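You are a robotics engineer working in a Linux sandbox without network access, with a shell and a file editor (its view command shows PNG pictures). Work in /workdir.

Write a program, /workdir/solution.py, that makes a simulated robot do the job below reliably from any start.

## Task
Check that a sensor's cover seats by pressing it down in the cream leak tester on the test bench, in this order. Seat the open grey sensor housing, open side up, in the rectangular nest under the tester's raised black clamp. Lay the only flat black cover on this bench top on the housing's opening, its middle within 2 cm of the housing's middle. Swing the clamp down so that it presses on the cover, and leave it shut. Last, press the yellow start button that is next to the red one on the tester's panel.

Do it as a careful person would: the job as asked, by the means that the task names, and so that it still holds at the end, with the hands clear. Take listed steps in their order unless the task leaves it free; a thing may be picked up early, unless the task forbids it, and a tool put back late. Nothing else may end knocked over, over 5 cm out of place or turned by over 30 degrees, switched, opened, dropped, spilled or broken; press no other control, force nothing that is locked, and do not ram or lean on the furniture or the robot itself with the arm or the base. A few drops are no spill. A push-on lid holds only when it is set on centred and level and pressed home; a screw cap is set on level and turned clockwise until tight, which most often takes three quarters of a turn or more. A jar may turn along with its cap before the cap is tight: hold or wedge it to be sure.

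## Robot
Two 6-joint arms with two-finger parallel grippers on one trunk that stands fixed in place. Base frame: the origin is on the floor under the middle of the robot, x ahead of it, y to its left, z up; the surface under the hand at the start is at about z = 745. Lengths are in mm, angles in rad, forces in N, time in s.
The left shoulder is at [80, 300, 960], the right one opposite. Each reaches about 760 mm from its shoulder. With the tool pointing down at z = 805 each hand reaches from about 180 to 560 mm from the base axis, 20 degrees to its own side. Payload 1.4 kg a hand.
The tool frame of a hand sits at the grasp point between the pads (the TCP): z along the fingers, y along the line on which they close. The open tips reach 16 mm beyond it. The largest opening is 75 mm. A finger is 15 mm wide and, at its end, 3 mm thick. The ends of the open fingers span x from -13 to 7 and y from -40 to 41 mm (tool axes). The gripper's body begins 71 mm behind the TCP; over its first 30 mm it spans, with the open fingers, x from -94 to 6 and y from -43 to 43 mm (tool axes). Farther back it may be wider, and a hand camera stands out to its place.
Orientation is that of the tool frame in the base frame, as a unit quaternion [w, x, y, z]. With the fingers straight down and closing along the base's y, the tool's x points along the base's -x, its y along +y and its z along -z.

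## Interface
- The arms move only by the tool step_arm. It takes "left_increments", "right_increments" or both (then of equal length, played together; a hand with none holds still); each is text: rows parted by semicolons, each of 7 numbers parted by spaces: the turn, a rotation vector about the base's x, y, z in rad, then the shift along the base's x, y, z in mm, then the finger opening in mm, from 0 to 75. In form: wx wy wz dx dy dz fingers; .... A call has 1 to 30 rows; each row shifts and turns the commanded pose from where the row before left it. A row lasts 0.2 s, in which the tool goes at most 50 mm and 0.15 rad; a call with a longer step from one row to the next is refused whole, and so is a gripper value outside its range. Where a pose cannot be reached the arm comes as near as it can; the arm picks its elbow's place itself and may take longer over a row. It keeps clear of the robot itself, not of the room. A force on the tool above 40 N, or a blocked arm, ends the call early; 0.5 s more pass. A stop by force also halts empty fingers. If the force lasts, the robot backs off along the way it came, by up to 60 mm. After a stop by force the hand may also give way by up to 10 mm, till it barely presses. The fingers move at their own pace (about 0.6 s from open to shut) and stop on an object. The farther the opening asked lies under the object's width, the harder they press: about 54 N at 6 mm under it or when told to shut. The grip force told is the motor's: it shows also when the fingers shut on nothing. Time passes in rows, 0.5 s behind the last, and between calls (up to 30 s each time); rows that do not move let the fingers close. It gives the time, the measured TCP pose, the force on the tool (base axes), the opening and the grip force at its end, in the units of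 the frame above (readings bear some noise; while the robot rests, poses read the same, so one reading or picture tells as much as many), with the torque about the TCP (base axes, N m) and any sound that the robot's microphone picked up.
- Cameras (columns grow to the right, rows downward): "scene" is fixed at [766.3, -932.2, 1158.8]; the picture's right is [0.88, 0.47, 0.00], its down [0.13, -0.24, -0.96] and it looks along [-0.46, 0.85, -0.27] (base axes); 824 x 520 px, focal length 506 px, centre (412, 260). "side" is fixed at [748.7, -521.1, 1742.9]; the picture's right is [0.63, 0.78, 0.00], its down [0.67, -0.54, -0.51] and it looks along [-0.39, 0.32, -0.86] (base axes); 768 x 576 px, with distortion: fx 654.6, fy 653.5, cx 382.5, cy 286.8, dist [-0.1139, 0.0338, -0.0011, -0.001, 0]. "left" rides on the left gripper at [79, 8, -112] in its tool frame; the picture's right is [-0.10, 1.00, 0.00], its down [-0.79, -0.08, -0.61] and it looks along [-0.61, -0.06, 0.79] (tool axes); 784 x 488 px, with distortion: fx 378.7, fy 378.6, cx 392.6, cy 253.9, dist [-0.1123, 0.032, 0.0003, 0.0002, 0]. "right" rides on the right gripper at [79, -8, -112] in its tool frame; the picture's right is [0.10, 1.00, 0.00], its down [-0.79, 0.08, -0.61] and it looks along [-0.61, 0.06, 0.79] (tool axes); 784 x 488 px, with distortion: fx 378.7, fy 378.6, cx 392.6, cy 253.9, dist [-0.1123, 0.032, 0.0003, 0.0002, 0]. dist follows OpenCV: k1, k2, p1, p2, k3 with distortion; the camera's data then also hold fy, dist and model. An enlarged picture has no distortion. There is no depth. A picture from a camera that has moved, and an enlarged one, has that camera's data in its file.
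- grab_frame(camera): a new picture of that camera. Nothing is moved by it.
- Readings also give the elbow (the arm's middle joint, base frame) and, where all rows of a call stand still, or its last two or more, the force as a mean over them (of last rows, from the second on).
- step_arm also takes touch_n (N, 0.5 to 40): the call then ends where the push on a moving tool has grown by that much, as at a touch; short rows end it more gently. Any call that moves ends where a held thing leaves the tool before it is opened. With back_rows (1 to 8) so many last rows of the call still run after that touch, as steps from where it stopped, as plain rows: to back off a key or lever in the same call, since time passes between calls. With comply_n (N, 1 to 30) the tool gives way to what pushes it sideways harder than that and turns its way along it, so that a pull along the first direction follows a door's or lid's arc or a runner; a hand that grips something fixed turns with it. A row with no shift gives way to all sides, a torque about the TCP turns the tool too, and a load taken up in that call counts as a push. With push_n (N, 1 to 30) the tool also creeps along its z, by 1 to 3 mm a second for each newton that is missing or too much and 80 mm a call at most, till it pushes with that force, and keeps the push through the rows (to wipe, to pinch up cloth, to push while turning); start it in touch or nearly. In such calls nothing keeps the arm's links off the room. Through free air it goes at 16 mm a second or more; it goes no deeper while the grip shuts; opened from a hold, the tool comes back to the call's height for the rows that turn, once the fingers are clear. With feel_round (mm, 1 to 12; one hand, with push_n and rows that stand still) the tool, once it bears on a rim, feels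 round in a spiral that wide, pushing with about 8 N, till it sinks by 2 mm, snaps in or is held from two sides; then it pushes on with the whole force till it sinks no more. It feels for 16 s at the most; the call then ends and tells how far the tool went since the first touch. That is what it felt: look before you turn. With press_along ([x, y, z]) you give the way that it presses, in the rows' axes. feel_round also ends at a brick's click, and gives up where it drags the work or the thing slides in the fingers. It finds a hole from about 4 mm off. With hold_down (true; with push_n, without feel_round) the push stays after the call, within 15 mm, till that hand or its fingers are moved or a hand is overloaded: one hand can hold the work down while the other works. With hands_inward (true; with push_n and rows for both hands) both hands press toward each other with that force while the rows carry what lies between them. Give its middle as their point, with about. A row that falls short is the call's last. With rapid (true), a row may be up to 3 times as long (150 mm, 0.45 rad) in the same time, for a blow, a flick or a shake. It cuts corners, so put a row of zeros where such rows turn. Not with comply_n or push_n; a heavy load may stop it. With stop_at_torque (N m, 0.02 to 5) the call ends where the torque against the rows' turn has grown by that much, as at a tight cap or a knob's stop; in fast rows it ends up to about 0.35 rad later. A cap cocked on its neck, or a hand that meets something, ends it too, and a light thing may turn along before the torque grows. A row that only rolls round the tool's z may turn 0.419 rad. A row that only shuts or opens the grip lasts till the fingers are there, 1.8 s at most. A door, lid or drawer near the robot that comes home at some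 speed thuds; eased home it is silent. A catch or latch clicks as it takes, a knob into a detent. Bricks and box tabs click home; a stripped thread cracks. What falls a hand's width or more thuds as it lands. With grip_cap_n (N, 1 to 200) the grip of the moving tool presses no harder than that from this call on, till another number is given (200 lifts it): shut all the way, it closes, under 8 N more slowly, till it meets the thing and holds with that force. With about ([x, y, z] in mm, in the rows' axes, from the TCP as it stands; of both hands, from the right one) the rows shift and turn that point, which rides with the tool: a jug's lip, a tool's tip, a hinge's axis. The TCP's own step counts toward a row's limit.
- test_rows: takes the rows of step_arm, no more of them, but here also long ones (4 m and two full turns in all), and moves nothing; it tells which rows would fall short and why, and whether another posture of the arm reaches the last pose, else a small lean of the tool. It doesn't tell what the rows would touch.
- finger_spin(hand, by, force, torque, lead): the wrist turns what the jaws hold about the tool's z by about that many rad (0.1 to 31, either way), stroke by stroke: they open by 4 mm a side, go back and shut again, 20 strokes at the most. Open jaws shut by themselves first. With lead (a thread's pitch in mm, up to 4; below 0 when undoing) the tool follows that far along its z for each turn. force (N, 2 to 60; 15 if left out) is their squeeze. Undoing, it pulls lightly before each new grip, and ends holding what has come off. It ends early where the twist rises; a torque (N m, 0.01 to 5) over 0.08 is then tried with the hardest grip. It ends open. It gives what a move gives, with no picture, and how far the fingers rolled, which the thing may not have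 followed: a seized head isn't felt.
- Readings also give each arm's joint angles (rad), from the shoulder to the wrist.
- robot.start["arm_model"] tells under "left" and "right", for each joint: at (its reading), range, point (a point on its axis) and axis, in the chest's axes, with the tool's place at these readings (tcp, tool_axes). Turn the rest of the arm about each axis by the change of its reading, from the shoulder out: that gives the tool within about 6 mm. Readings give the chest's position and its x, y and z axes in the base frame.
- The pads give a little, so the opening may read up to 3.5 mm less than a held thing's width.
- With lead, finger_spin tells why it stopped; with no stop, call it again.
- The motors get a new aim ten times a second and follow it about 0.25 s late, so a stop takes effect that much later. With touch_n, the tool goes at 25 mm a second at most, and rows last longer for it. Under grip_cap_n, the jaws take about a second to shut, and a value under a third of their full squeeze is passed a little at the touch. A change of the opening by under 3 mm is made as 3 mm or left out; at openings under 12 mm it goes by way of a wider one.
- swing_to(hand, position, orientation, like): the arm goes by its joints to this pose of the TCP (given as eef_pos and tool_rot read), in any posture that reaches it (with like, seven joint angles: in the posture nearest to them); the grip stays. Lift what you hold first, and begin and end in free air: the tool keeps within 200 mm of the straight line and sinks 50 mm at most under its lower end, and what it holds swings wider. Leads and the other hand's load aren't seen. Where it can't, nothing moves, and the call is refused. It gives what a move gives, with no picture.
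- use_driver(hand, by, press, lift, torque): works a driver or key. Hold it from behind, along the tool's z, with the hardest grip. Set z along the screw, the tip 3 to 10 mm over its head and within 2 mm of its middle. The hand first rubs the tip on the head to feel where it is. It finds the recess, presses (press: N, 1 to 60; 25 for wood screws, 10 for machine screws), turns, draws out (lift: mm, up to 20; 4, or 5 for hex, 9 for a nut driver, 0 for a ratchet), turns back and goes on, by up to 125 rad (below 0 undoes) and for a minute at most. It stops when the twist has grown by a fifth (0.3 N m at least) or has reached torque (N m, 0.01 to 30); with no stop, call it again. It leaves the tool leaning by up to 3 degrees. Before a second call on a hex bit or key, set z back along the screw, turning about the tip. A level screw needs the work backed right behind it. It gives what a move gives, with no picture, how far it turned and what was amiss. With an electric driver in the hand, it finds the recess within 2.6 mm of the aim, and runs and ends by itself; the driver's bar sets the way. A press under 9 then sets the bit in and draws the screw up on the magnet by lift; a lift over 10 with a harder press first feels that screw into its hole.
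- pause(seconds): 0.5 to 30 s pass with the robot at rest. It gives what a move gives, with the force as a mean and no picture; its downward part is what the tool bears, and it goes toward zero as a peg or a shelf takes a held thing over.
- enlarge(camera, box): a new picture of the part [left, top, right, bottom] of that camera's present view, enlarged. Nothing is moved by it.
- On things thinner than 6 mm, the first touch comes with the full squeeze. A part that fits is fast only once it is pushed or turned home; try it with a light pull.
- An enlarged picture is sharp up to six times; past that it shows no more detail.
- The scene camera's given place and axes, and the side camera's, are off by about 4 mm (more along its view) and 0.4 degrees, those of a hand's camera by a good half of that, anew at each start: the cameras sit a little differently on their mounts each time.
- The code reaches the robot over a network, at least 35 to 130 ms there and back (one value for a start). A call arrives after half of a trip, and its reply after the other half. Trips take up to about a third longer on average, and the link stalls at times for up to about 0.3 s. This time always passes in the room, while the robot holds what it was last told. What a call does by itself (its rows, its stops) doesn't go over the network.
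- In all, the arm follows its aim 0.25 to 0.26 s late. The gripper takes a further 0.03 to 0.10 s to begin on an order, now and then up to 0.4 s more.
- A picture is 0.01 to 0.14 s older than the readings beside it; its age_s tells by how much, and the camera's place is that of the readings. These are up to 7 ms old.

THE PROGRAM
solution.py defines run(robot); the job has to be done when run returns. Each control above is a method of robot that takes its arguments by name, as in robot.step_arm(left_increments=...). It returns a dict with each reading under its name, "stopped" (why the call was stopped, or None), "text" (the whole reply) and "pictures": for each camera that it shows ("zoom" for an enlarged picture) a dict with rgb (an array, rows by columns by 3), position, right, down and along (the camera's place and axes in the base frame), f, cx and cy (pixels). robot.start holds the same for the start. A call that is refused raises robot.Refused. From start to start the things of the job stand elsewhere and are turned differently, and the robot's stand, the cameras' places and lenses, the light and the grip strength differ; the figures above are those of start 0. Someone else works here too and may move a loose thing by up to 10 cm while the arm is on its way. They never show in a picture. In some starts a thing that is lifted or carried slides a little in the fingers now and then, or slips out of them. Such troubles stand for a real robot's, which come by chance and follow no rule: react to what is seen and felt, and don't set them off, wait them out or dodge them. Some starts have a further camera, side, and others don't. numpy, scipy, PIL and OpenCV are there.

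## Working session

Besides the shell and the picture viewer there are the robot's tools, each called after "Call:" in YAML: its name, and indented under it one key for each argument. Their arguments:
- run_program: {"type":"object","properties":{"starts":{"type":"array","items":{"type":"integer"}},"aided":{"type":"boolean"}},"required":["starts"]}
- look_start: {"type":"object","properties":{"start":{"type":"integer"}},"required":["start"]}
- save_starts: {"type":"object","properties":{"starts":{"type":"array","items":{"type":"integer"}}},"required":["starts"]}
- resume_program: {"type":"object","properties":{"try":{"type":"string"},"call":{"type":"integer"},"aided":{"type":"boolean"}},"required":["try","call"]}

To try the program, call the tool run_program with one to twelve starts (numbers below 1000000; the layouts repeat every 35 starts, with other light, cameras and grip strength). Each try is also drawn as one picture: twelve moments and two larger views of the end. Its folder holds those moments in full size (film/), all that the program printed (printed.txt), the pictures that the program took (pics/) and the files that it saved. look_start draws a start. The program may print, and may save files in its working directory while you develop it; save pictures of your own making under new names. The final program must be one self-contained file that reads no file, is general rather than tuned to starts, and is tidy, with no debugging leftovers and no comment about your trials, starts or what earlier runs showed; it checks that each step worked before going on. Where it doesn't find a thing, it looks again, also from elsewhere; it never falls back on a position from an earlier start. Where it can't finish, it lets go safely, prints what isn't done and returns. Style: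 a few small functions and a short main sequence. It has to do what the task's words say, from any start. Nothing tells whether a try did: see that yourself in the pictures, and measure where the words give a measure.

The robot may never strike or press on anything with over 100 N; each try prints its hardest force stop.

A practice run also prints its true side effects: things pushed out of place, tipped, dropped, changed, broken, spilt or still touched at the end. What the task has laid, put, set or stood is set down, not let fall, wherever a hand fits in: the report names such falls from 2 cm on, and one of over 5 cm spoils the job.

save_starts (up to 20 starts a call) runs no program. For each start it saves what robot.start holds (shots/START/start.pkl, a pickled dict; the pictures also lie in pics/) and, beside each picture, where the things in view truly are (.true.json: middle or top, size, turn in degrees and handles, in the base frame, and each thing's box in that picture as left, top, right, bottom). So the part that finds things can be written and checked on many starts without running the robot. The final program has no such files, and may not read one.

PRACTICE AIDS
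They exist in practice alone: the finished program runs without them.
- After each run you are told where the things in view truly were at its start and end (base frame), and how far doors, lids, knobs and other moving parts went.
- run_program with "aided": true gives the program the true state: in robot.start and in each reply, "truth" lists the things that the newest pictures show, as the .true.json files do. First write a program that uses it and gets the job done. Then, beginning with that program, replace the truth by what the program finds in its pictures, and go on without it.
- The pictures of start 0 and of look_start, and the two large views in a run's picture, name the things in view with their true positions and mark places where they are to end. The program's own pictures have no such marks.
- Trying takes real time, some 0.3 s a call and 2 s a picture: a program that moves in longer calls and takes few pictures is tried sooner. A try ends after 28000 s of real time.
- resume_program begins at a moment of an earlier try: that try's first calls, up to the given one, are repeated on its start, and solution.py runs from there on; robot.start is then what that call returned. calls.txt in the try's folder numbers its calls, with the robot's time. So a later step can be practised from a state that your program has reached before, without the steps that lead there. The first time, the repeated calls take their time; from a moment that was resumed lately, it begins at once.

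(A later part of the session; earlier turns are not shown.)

```bash
cd /workdir; cat > dev/mont.py <<'E'
import cv2,sys,numpy as np
def mont(files,out,cols=3,scale=0.7,labels=None):
    ims=[]
    for i,f in enumerate(files):
        im=cv2.imread(f) if isinstance(f,str) else f
        im=cv2.resize(im,None,fx=scale,fy=scale,interpolation=cv2.INTER_AREA if scale<1 else cv2.INTER_CUBIC)
        cv2.putText(im,str(labels[i]) if labels else (f[-28:] if isinstance(f,str) else str(i)),(3,14),0,0.45,(0,255,255),1)
        ims.append(im)
    h=max(i.shape[0] for i in ims);w=max(i.shape[1] for i in ims)
    rows=(len(ims)+cols-1)//cols
    M=np.zeros((rows*h,cols*w,3),np.uint8)
    for k,im in enumerate(ims):
        M[k//cols*h:k//cols*h+im.shape[0],k%cols*w:k%cols*w+im.shape[1]]=im
    cv2.imwrite(out,M)
if __name__=='__main__':
    mont(sys.argv[4:],sys.argv[1],int(sys.argv[2]),float(sys.argv[3]))
E
python3 dev/mont.py dev/m1.png 3 0.75 shots/{1,2,3,4,5,6,7,8,9}/pics/000_scene.png
python3 dev/mont.py dev/m2.png 3 0.75 shots/{1,2,3,4,5,6,7,8,9}/pics/000_side.png
python3 dev/mont.py dev/m3.png 3 0.75 shots/{1,2,3,4,5,6,7,8,9}/pics/000_right.png
grep -h -o '{"name": "leak tester start button[^}]*}' shots/{1,4,5}/pics/*.true.json
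```

```text
{"name": "leak tester start button", "centre": [673.0, -235.0, 995.0], "handles": [[668.0, -235.0, 995.0]], "moves": "slides", "axis": [1.0, 0.0, 0.0], "now": -0.0, "shut_open": [0.0, 5.0]}
{"name": "leak tester start button", "centre": [673.0, -235.0, 995.0], "handles": [[668.0, -235.0, 995.0]], "moves": "slides", "axis": [1.0, 0.0, 0.0], "now": -0.0, "shut_open": [0.0, 5.0]}
{"name": "leak tester start button", "centre": [673.0, -235.0, 995.0], "handles": [[668.0, -235.0, 995.0]], "moves": "slides", "axis": [1.0, 0.0, 0.0], "now": -0.0, "shut_open": [0.0, 5.0], "box": [523, 238, 528, 248]}
{"name": "leak tester start button", "centre": [673.0, -235.0, 995.0], "handles": [[668.0, -235.0, 995.0]], "moves": "slides", "axis": [1.0, 0.0, 0.0], "now": -0.0, "shut_open": [0.0, 5.0]}
{"name": "leak tester start button", "centre": [723.0, -235.0, 995.0], "handles": [[718.0, -235.0, 995.0]], "moves": "slides", "axis": [1.0, 0.0, 0.0], "now": -0.0, "shut_open": [0.0, 5.0]}
{"name": "leak tester start button", "centre": [723.0, -235.0, 995.0], "handles": [[718.0, -235.0, 995.0]], "moves": "slides", "axis": [1.0, 0.0, 0.0], "now": -0.0, "shut_open": [0.0, 5.0]}
{"name": "leak tester start button", "centre": [723.0, -235.0, 995.0], "handles": [[718.0, -235.0, 995.0]], "moves": "slides", "axis": [1.0, 0.0, 0.0], "now": -0.0, "shut_open": [0.0, 5.0], "box": [544, 221, 552, 231]}
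{"name": "leak tester start button", "centre": [723.0, -235.0, 995.0], "handles": [[718.0, -235.0, 995.0]], "moves": "slides", "axis": [1.0, 0.0, 0.0], "now": -0.0, "shut_open": [0.0, 5.0]}
{"name": "leak tester start button", "centre": [723.0, -185.0, 995.0], "handles": [[718.0, -185.0, 995.0]], "moves": "slides", "axis": [1.0, 0.0, 0.0], "now": -0.0, "shut_open": [0.0, 5.0]}
{"name": "leak tester start button", "centre": [723.0, -185.0, 995.0], "handles": [[718.0, -185.0, 995.0]], "moves": "slides", "axis": [1.0, 0.0, 0.0], "now": -0.0, "shut_open": [0.0, 5.0]}
{"name": "leak tester start button", "centre": [723.0, -185.0, 995.0], "handles": [[718.0, -185.0, 995.0]], "moves": "slides", "axis": [1.0, 0.0, 0.0], "now": -0.0, "shut_open": [0.0, 5.0], "box": [298, 135, 309, 150]}
{"name": "leak tester start button", "centre": [723.0, -185.0, 995.0], "handles": [[718.0, -185.0, 995.0]], "moves": "slides", "axis": [1.0, 0.0, 0.0], "now": -0.0, "shut_open": [0.0, 5.0]}
```

View /workdir/dev/m1.png

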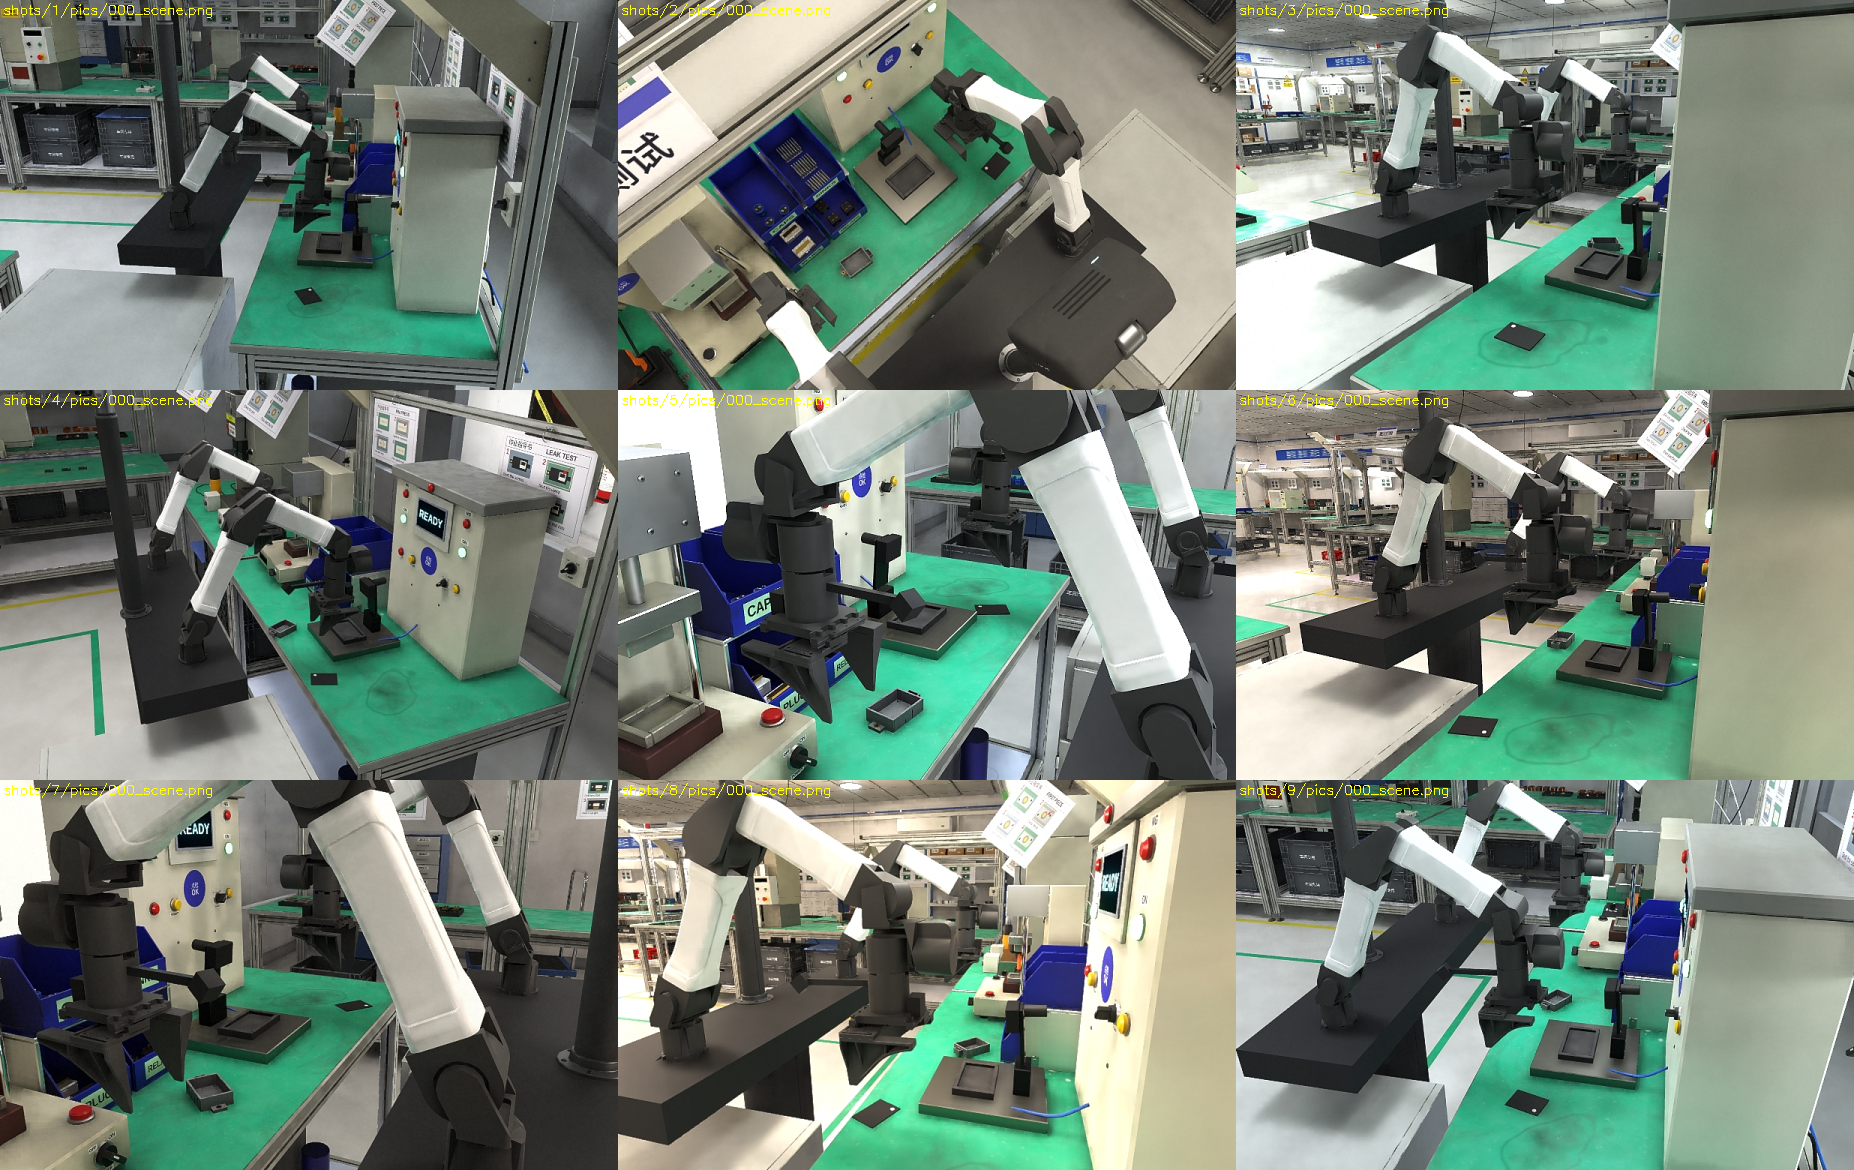

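View /workdir/dev/m2.png

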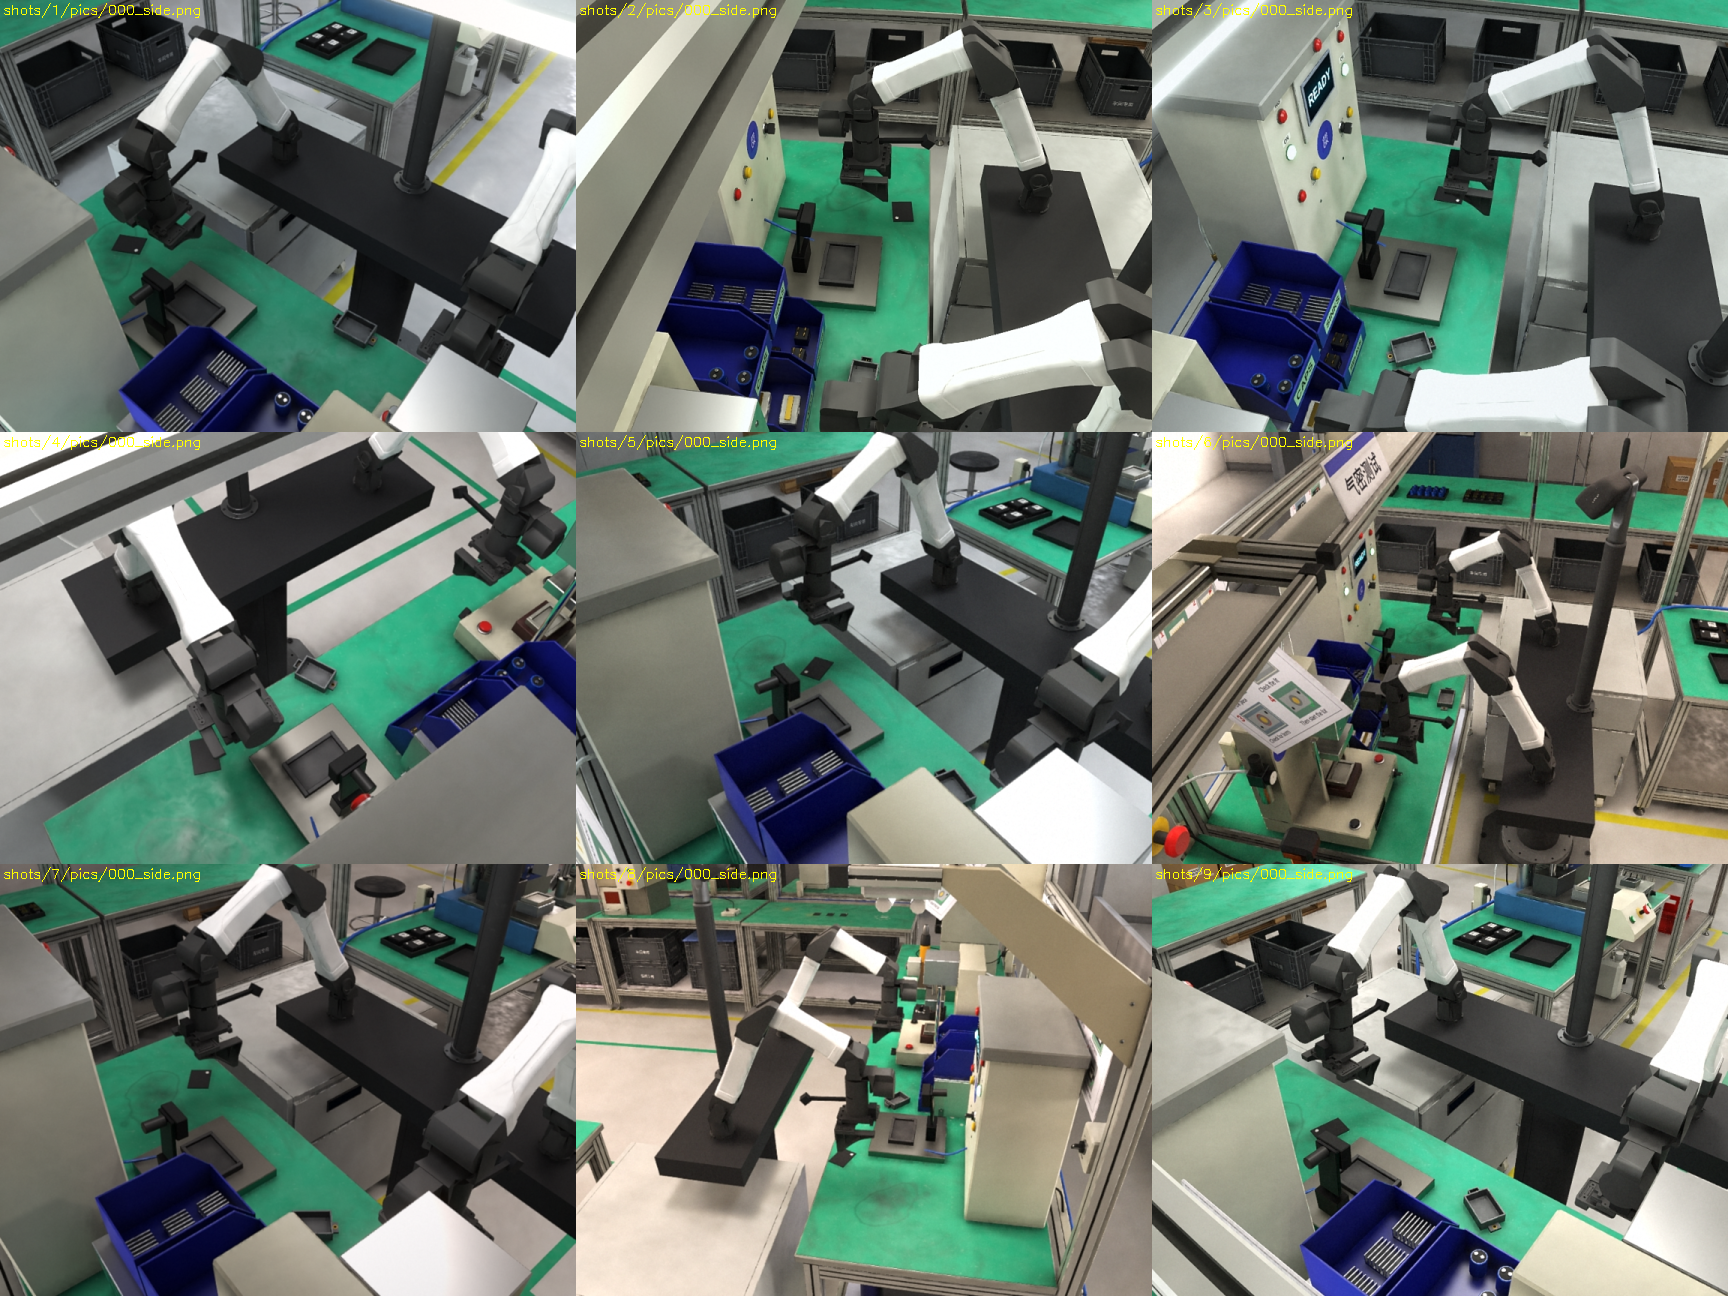

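View /workdir/dev/m3.png

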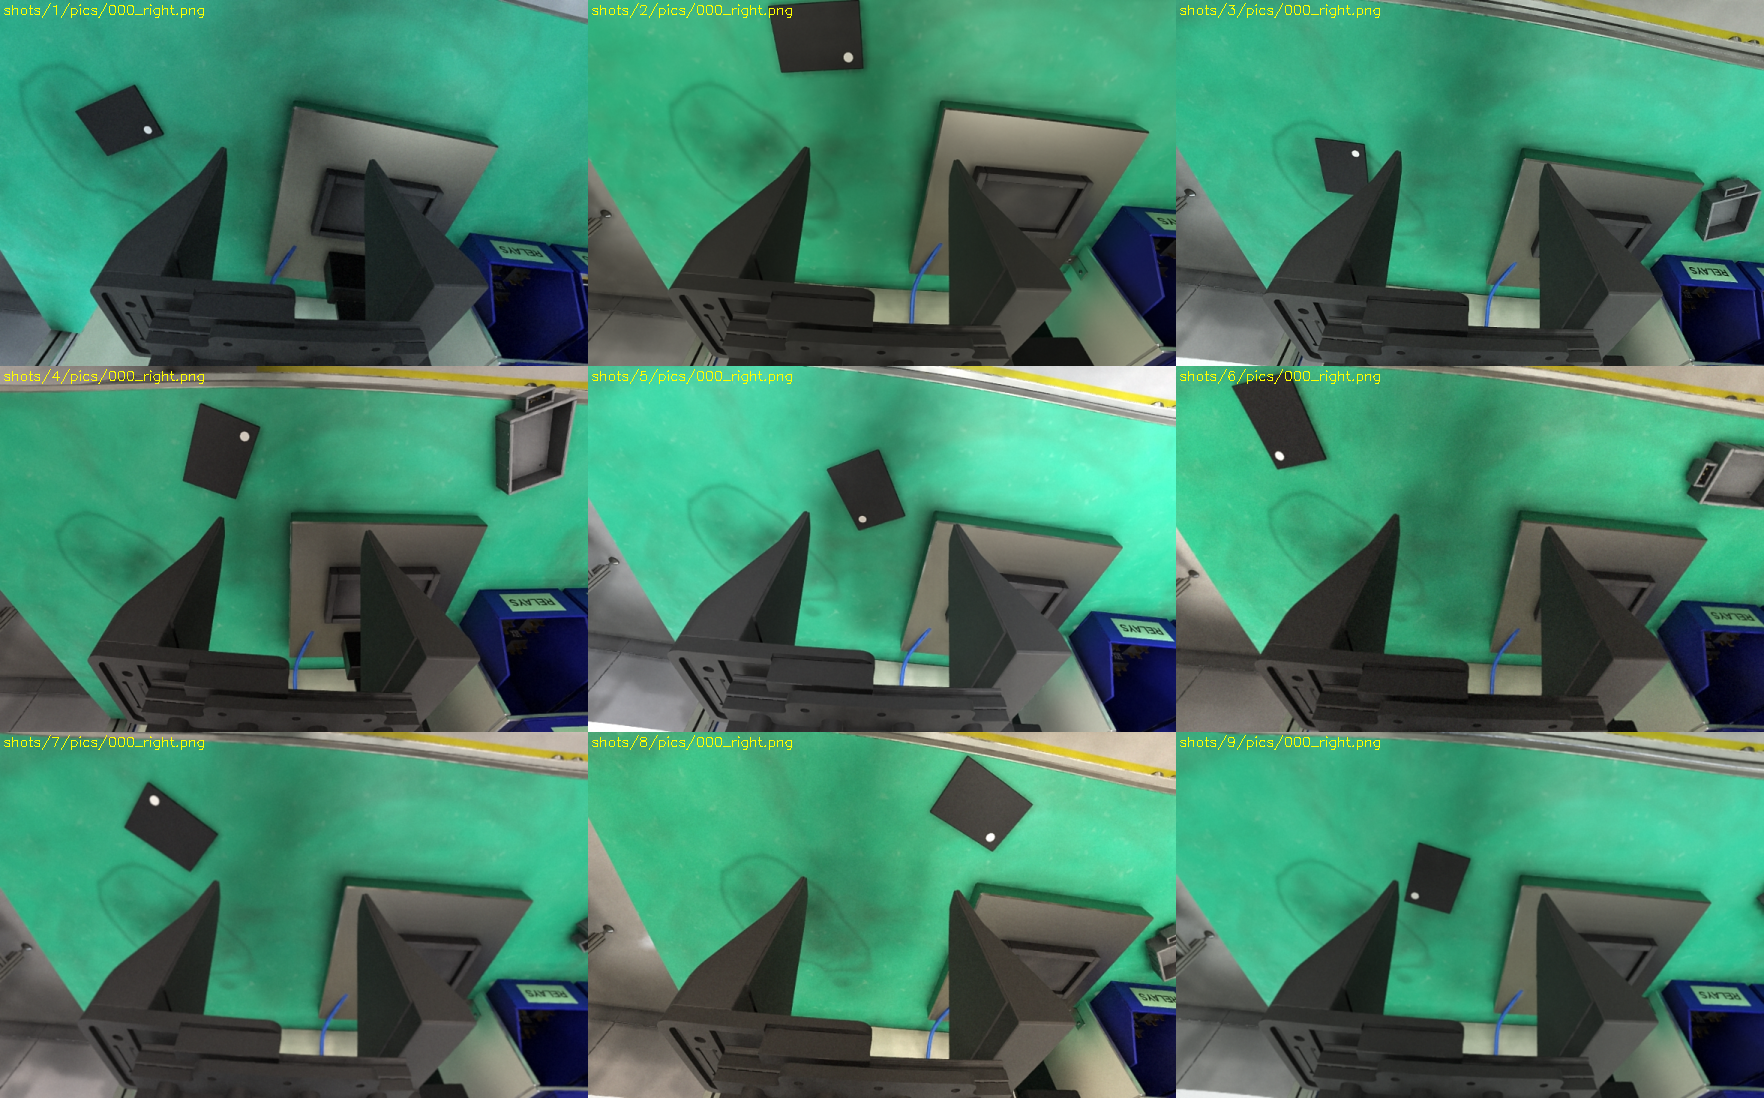

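```bash
cd /workdir; python3 - <<'E'
import cv2,sys
sys.path.insert(0,'dev')
from mont import mont
def crop(s,cam,box,k=4):
    im=cv2.imread(f'shots/{s}/pics/000_{cam}.png')[box[1]:box[3],box[0]:box[2]]
    return cv2.resize(im,None,fx=k,fy=k,interpolation=cv2.INTER_CUBIC)
mont([crop(8,'scene',(380,240,620,480)),crop(3,'side',(220,240,460,480)),crop(7,'scene',(150,100,450,400),3.2),crop(5,'scene',(130,240,430,500),3.2)],'dev/m1.png',2,0.9)
E
python3 dev/mont.py dev/m2.png 3 0.75 shots/{10,11,12,13,14,15,16,17,18}/pics/000_scene.png
python3 dev/mont.py dev/m3.png 3 0.75 shots/{1,2,3,4,5,6,7,8,9}/pics/000_left.png
```

```text
(no output)
```

View /workdir/dev/m1.png

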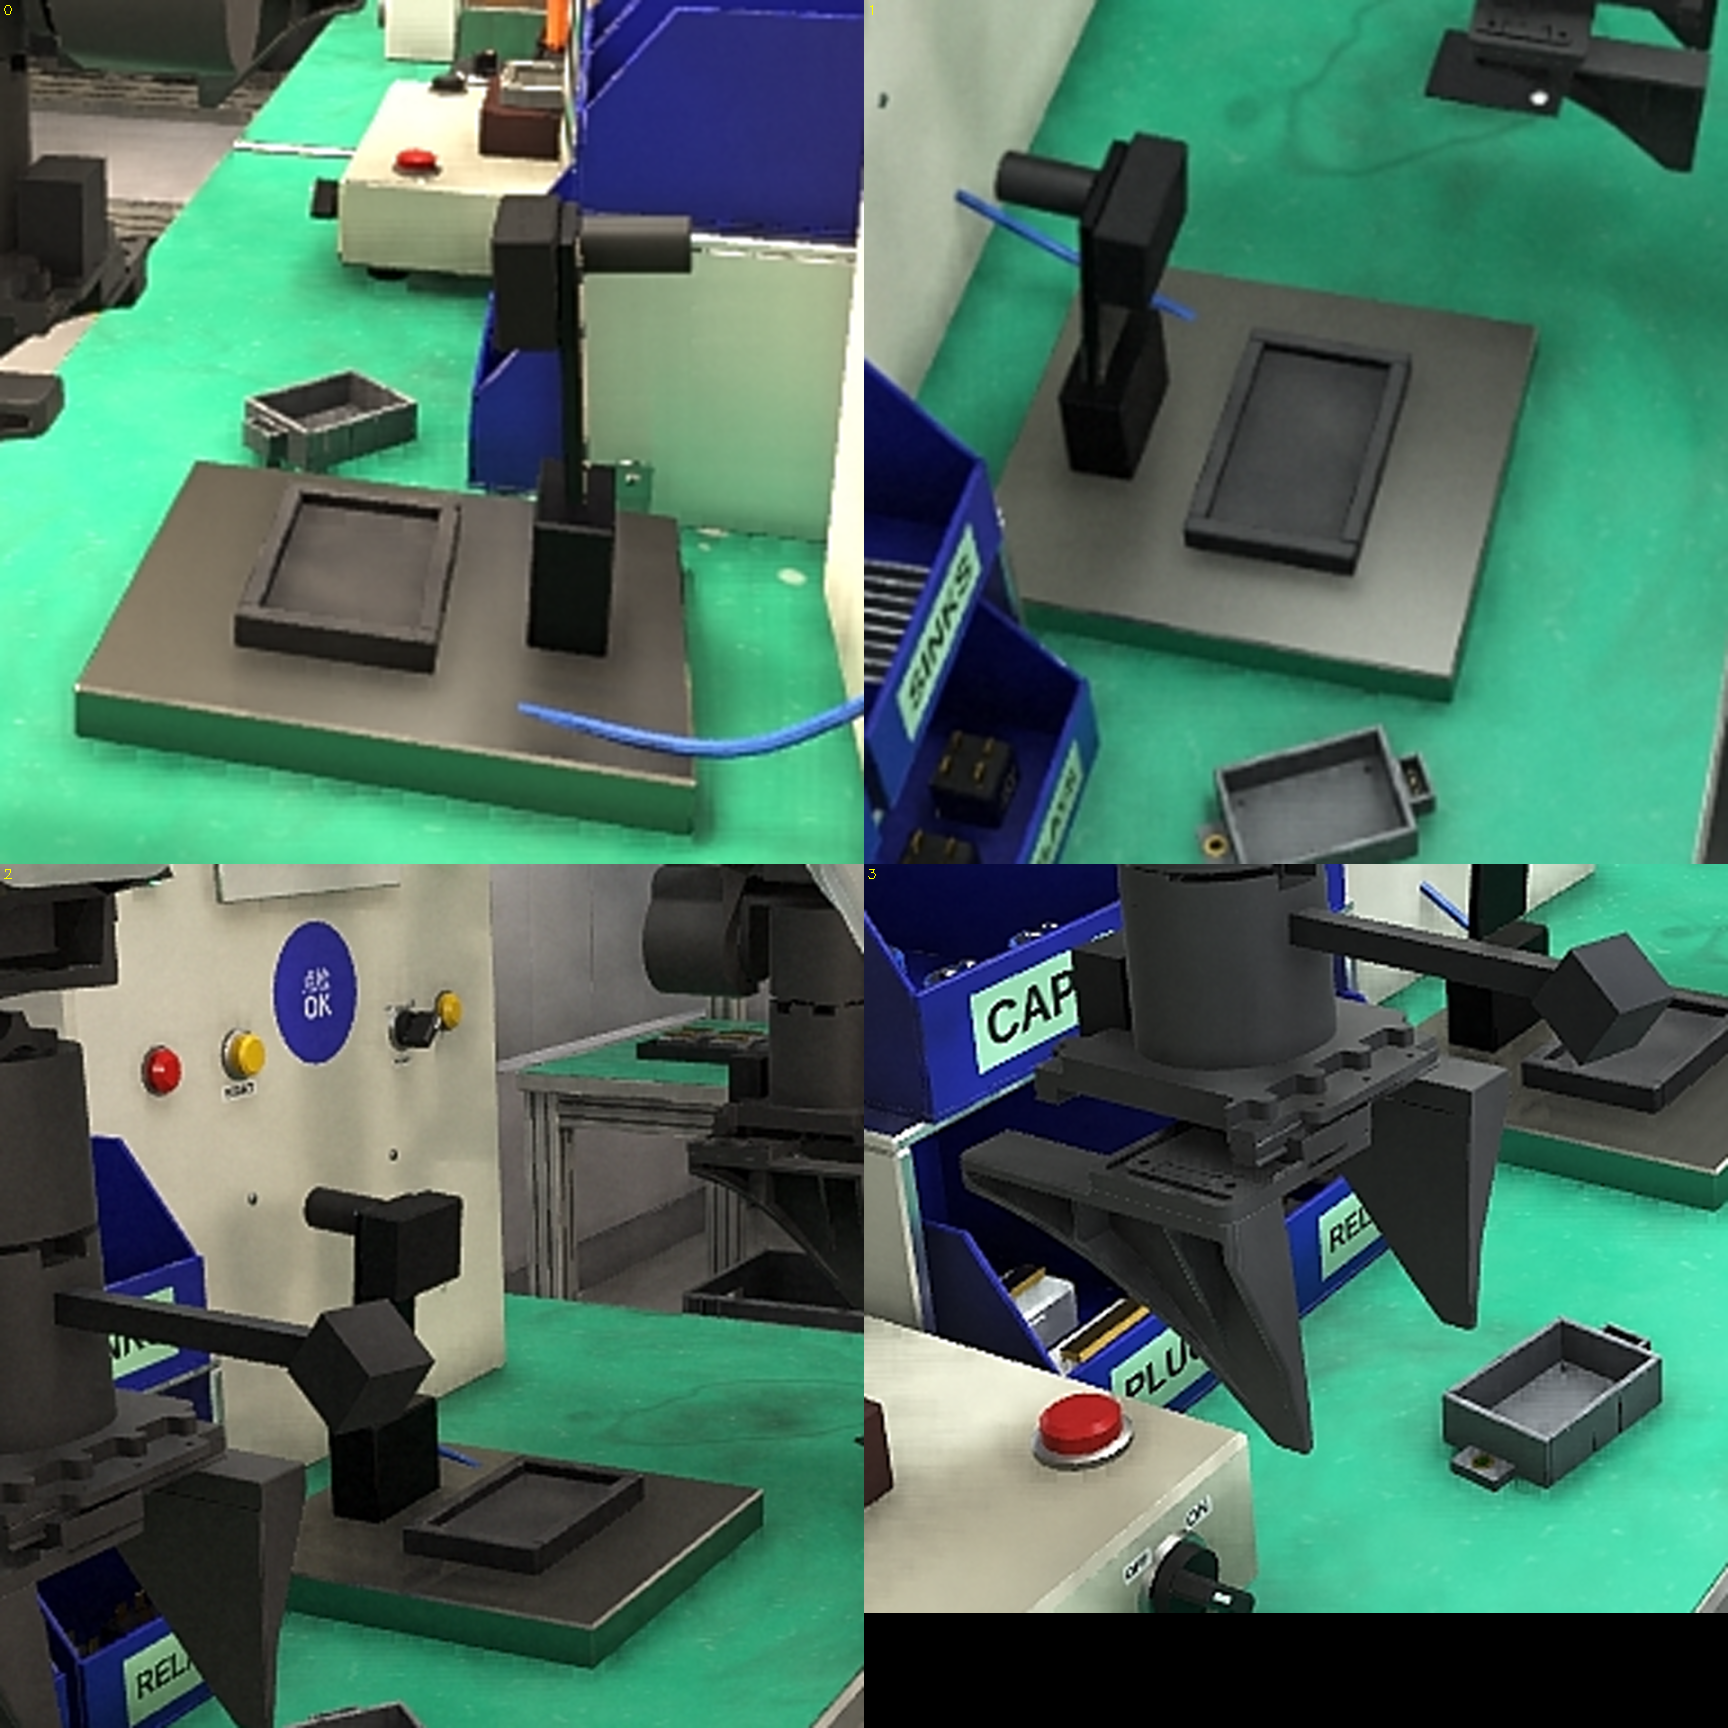

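View /workdir/dev/m2.png

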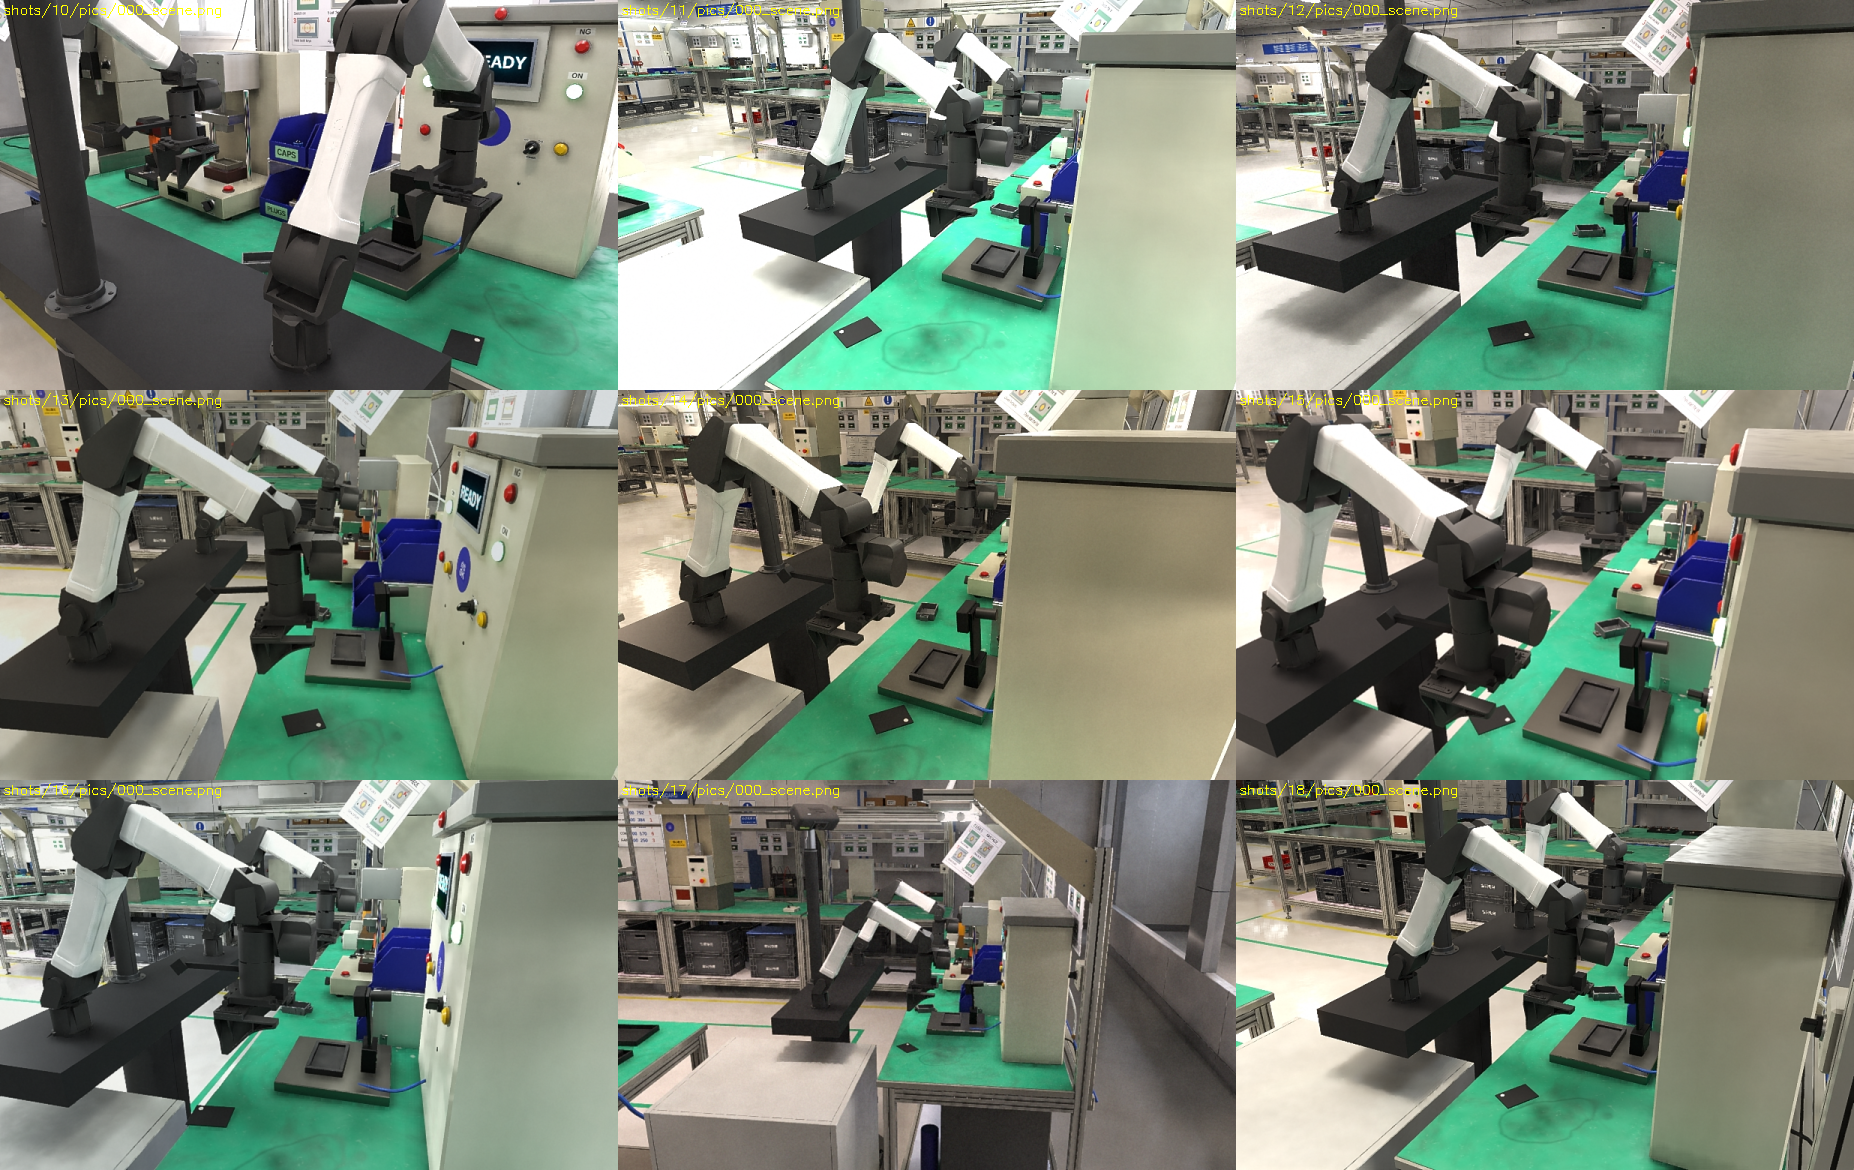

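View /workdir/dev/m3.png

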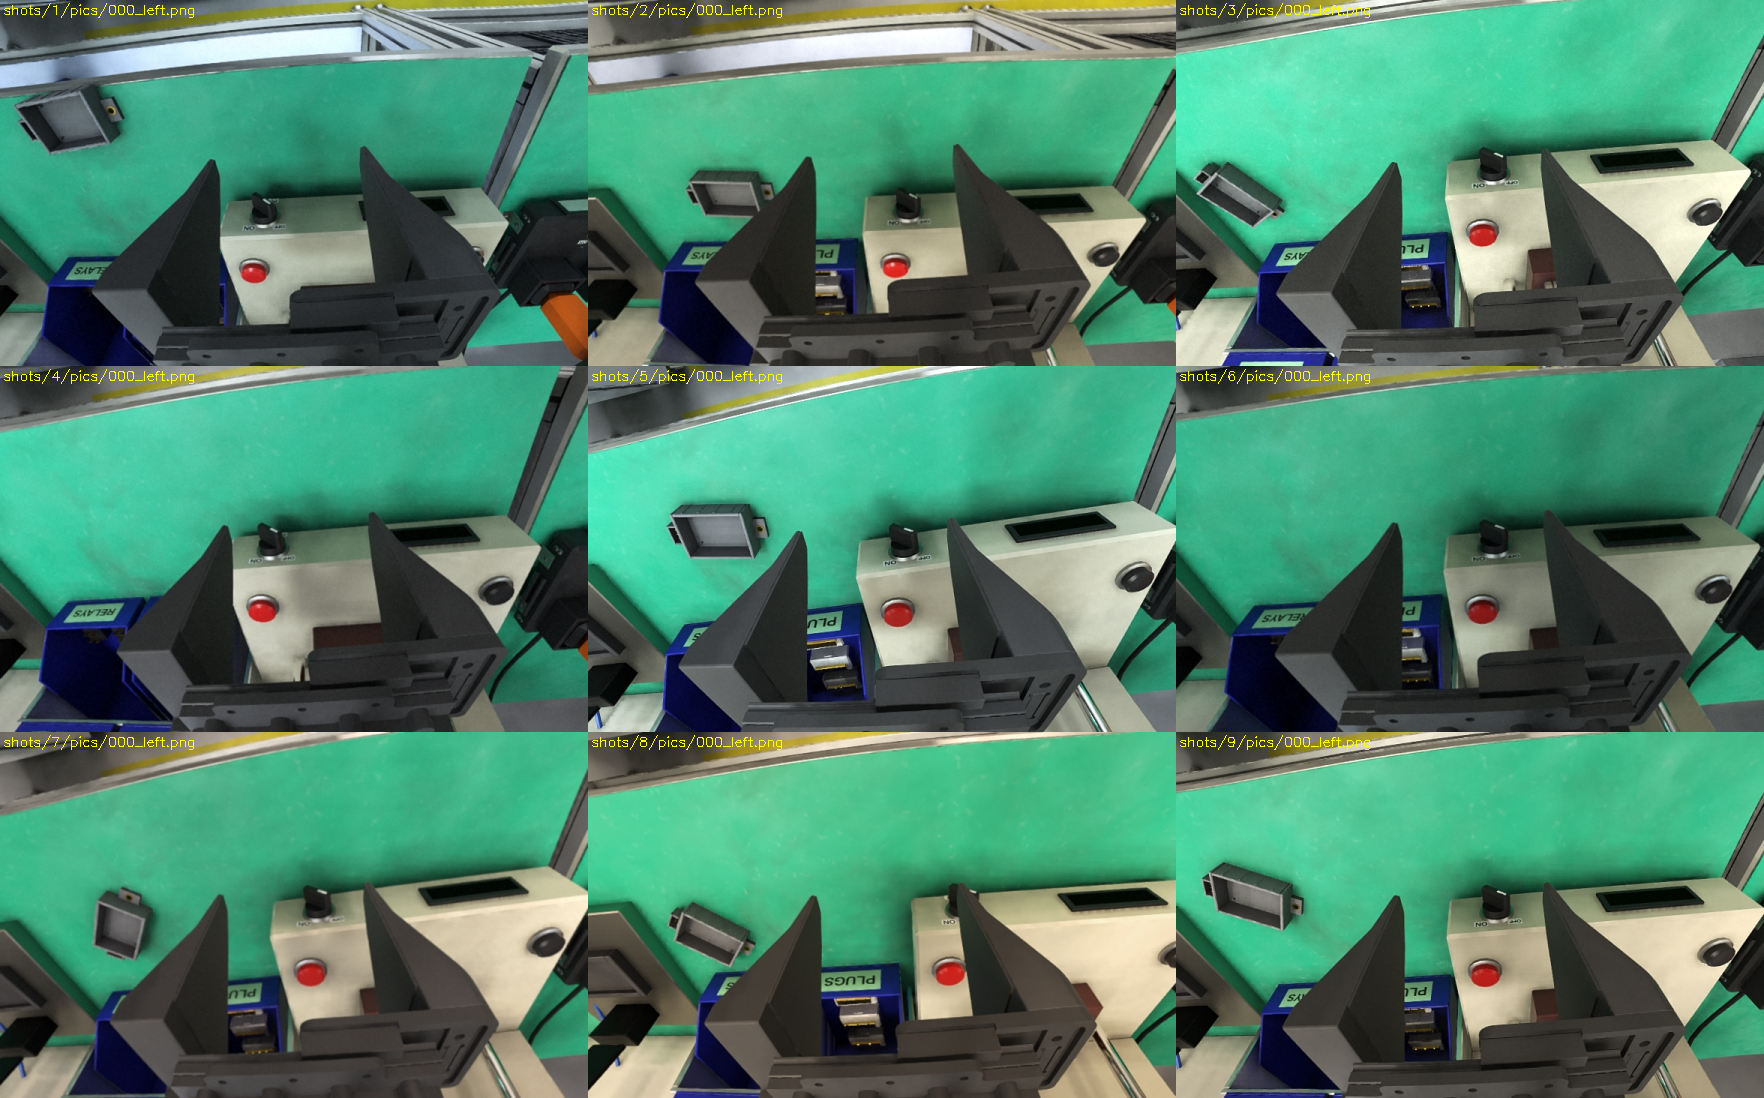

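```bash
cd /workdir; cat > dev/explib.py <<'E'
import numpy as np, pickle, time
from scipy.spatial.transform import Rotation as Rot
LOG=[]
def quatR(q): return Rot.from_quat([q[1],q[2],q[3],q[0]]).as_matrix()
def toolR(yaw=0,pitch=0,roll=0):
    # yaw about z, pitch>0: fingers lean forward
    return (Rot.from_euler('z',yaw,degrees=True)*Rot.from_euler('y',-pitch,degrees=True)*Rot.from_euler('x',roll,degrees=True)).as_matrix()@np.diag([-1.,1,-1])
class A:
    def __init__(s,robot,side):
        s.r=robot; s.side=side; s.last=robot.start; s.w=75
    def pose(s): return np.array(s.last[s.side+'_eef_pos']),quatR(s.last[s.side+'_tool_rot'])
    def rows(s,rows,tag='',**kw):
        txt='; '.join(' '.join('%.4f'%v for v in r) for r in rows)
        s.last=s.r.step_arm(**{s.side+'_increments':txt},**kw)
        s.show(tag); return s.last
    def show(s,tag):
        l=s.last;p,R=s.pose()
        print(tag,'t',l['clock'],'p',p,'eul',np.round(Rot.from_matrix(R@np.diag([-1.,1,-1])).as_euler('ZYX',degrees=True),1),'F',l[s.side+'_ft_force'],'w',l[s.side+'_gripper_width'],l[s.side+'_grasp_force'],'q',l[s.side+'_joint angles'],'stop',l['stopped'],list(l.get('pictures',{})))
    def go(s,p,R=None,w=None,v=30,tag='',**kw):
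        p0,R0=s.pose()
        if R is None: R=R0
        if w is not None: s.w=w
        rv=Rot.from_matrix(R@R0.T).as_rotvec(); d=np.array(p)-p0
        n=int(max(1,np.ceil(np.linalg.norm(d)/v),np.ceil(np.linalg.norm(rv)/0.13)))
        while n>0:
            k=min(n,30)
            s.rows([[*(rv/n),*(d/n),s.w]]*k,tag=tag,**kw); rv=rv*(1-k/n); d=d*(1-k/n); n-=k
    def snap(s,tag='',cam=None):
        r=s.r.grab_frame(camera=cam or s.side)
        LOG.append(dict(tag=tag,side=s.side,cam=cam or s.side,reply=r,last={k:v for k,v in s.last.items() if k!='pictures'}))
        return r
def save(): pickle.dump(LOG,open('log.pkl','wb'))
E
cat dev/explib.py > solution.py; cat >> solution.py <<'E'
def run(robot):
    a=A(robot,'right')
    r=a.rows([[0,0,0,0,0,0,75]],'zero'); print(r['text']); print(r.keys())
    r=a.snap('s0'); print(r['text']); print(r.keys())
    for i in range(3): a.rows([[0,0,0,0,0,0,75]],'zero')
    for i in range(4): a.rows([[0,0,0,0,1,0,75]],'y+1')
    for i in range(4): a.rows([[0,0,0,0,-1,0,75]],'y-1')
    for i in range(4): a.rows([[0,0,0,2,0,0,75]],'x+2')
    for i in range(4): a.rows([[0,0,0,-2,0,0,75]],'x-2')
    for i in range(4): a.rows([[0,0,0,0,0,2,75]],'z+2')
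    for i in range(4): a.rows([[0,0,0,0,0,-2,75]],'z-2')
    r=robot.test_rows(right_increments='0 0 0 0 0 50 75; 0 0 0 300 0 0 75'); print(r)
    r=robot.pause(seconds=1); print(r['text'])
    a.go([380,-200,900],toolR(0,0),tag='A'); a.snap('A')
    a.go([430,-200,900],toolR(90,0),tag='B'); a.snap('B')
    a.go([430,-200,850],toolR(90,0),tag='C'); a.snap('C');a.snap('C','scene');a.snap('C','side')
    a.go([400,-200,900],toolR(0,0),tag='D'); a.snap('D')
    a.go([430,-200,900],toolR(-90,0),tag='E'); a.snap('E')
    a.go([430,-200,850],toolR(-90,0),tag='F'); a.snap('F');a.snap('F','scene');a.snap('F','side')
    a.go([400,-200,900],toolR(0,0),tag='G'); a.snap('G')
    a.go([480,-200,1000],toolR(0,30),tag='H'); a.snap('H')
    a.go([560,-220,1020],toolR(0,60),tag='I'); a.snap('I')
    r=robot.enlarge(camera='right',box=[200,100,500,300]); print(r['text'],{k:(v if k!='rgb' else v.shape) for k,v in r['pictures']['zoom'].items()})
    save()
E
```

```text
(no output)
```

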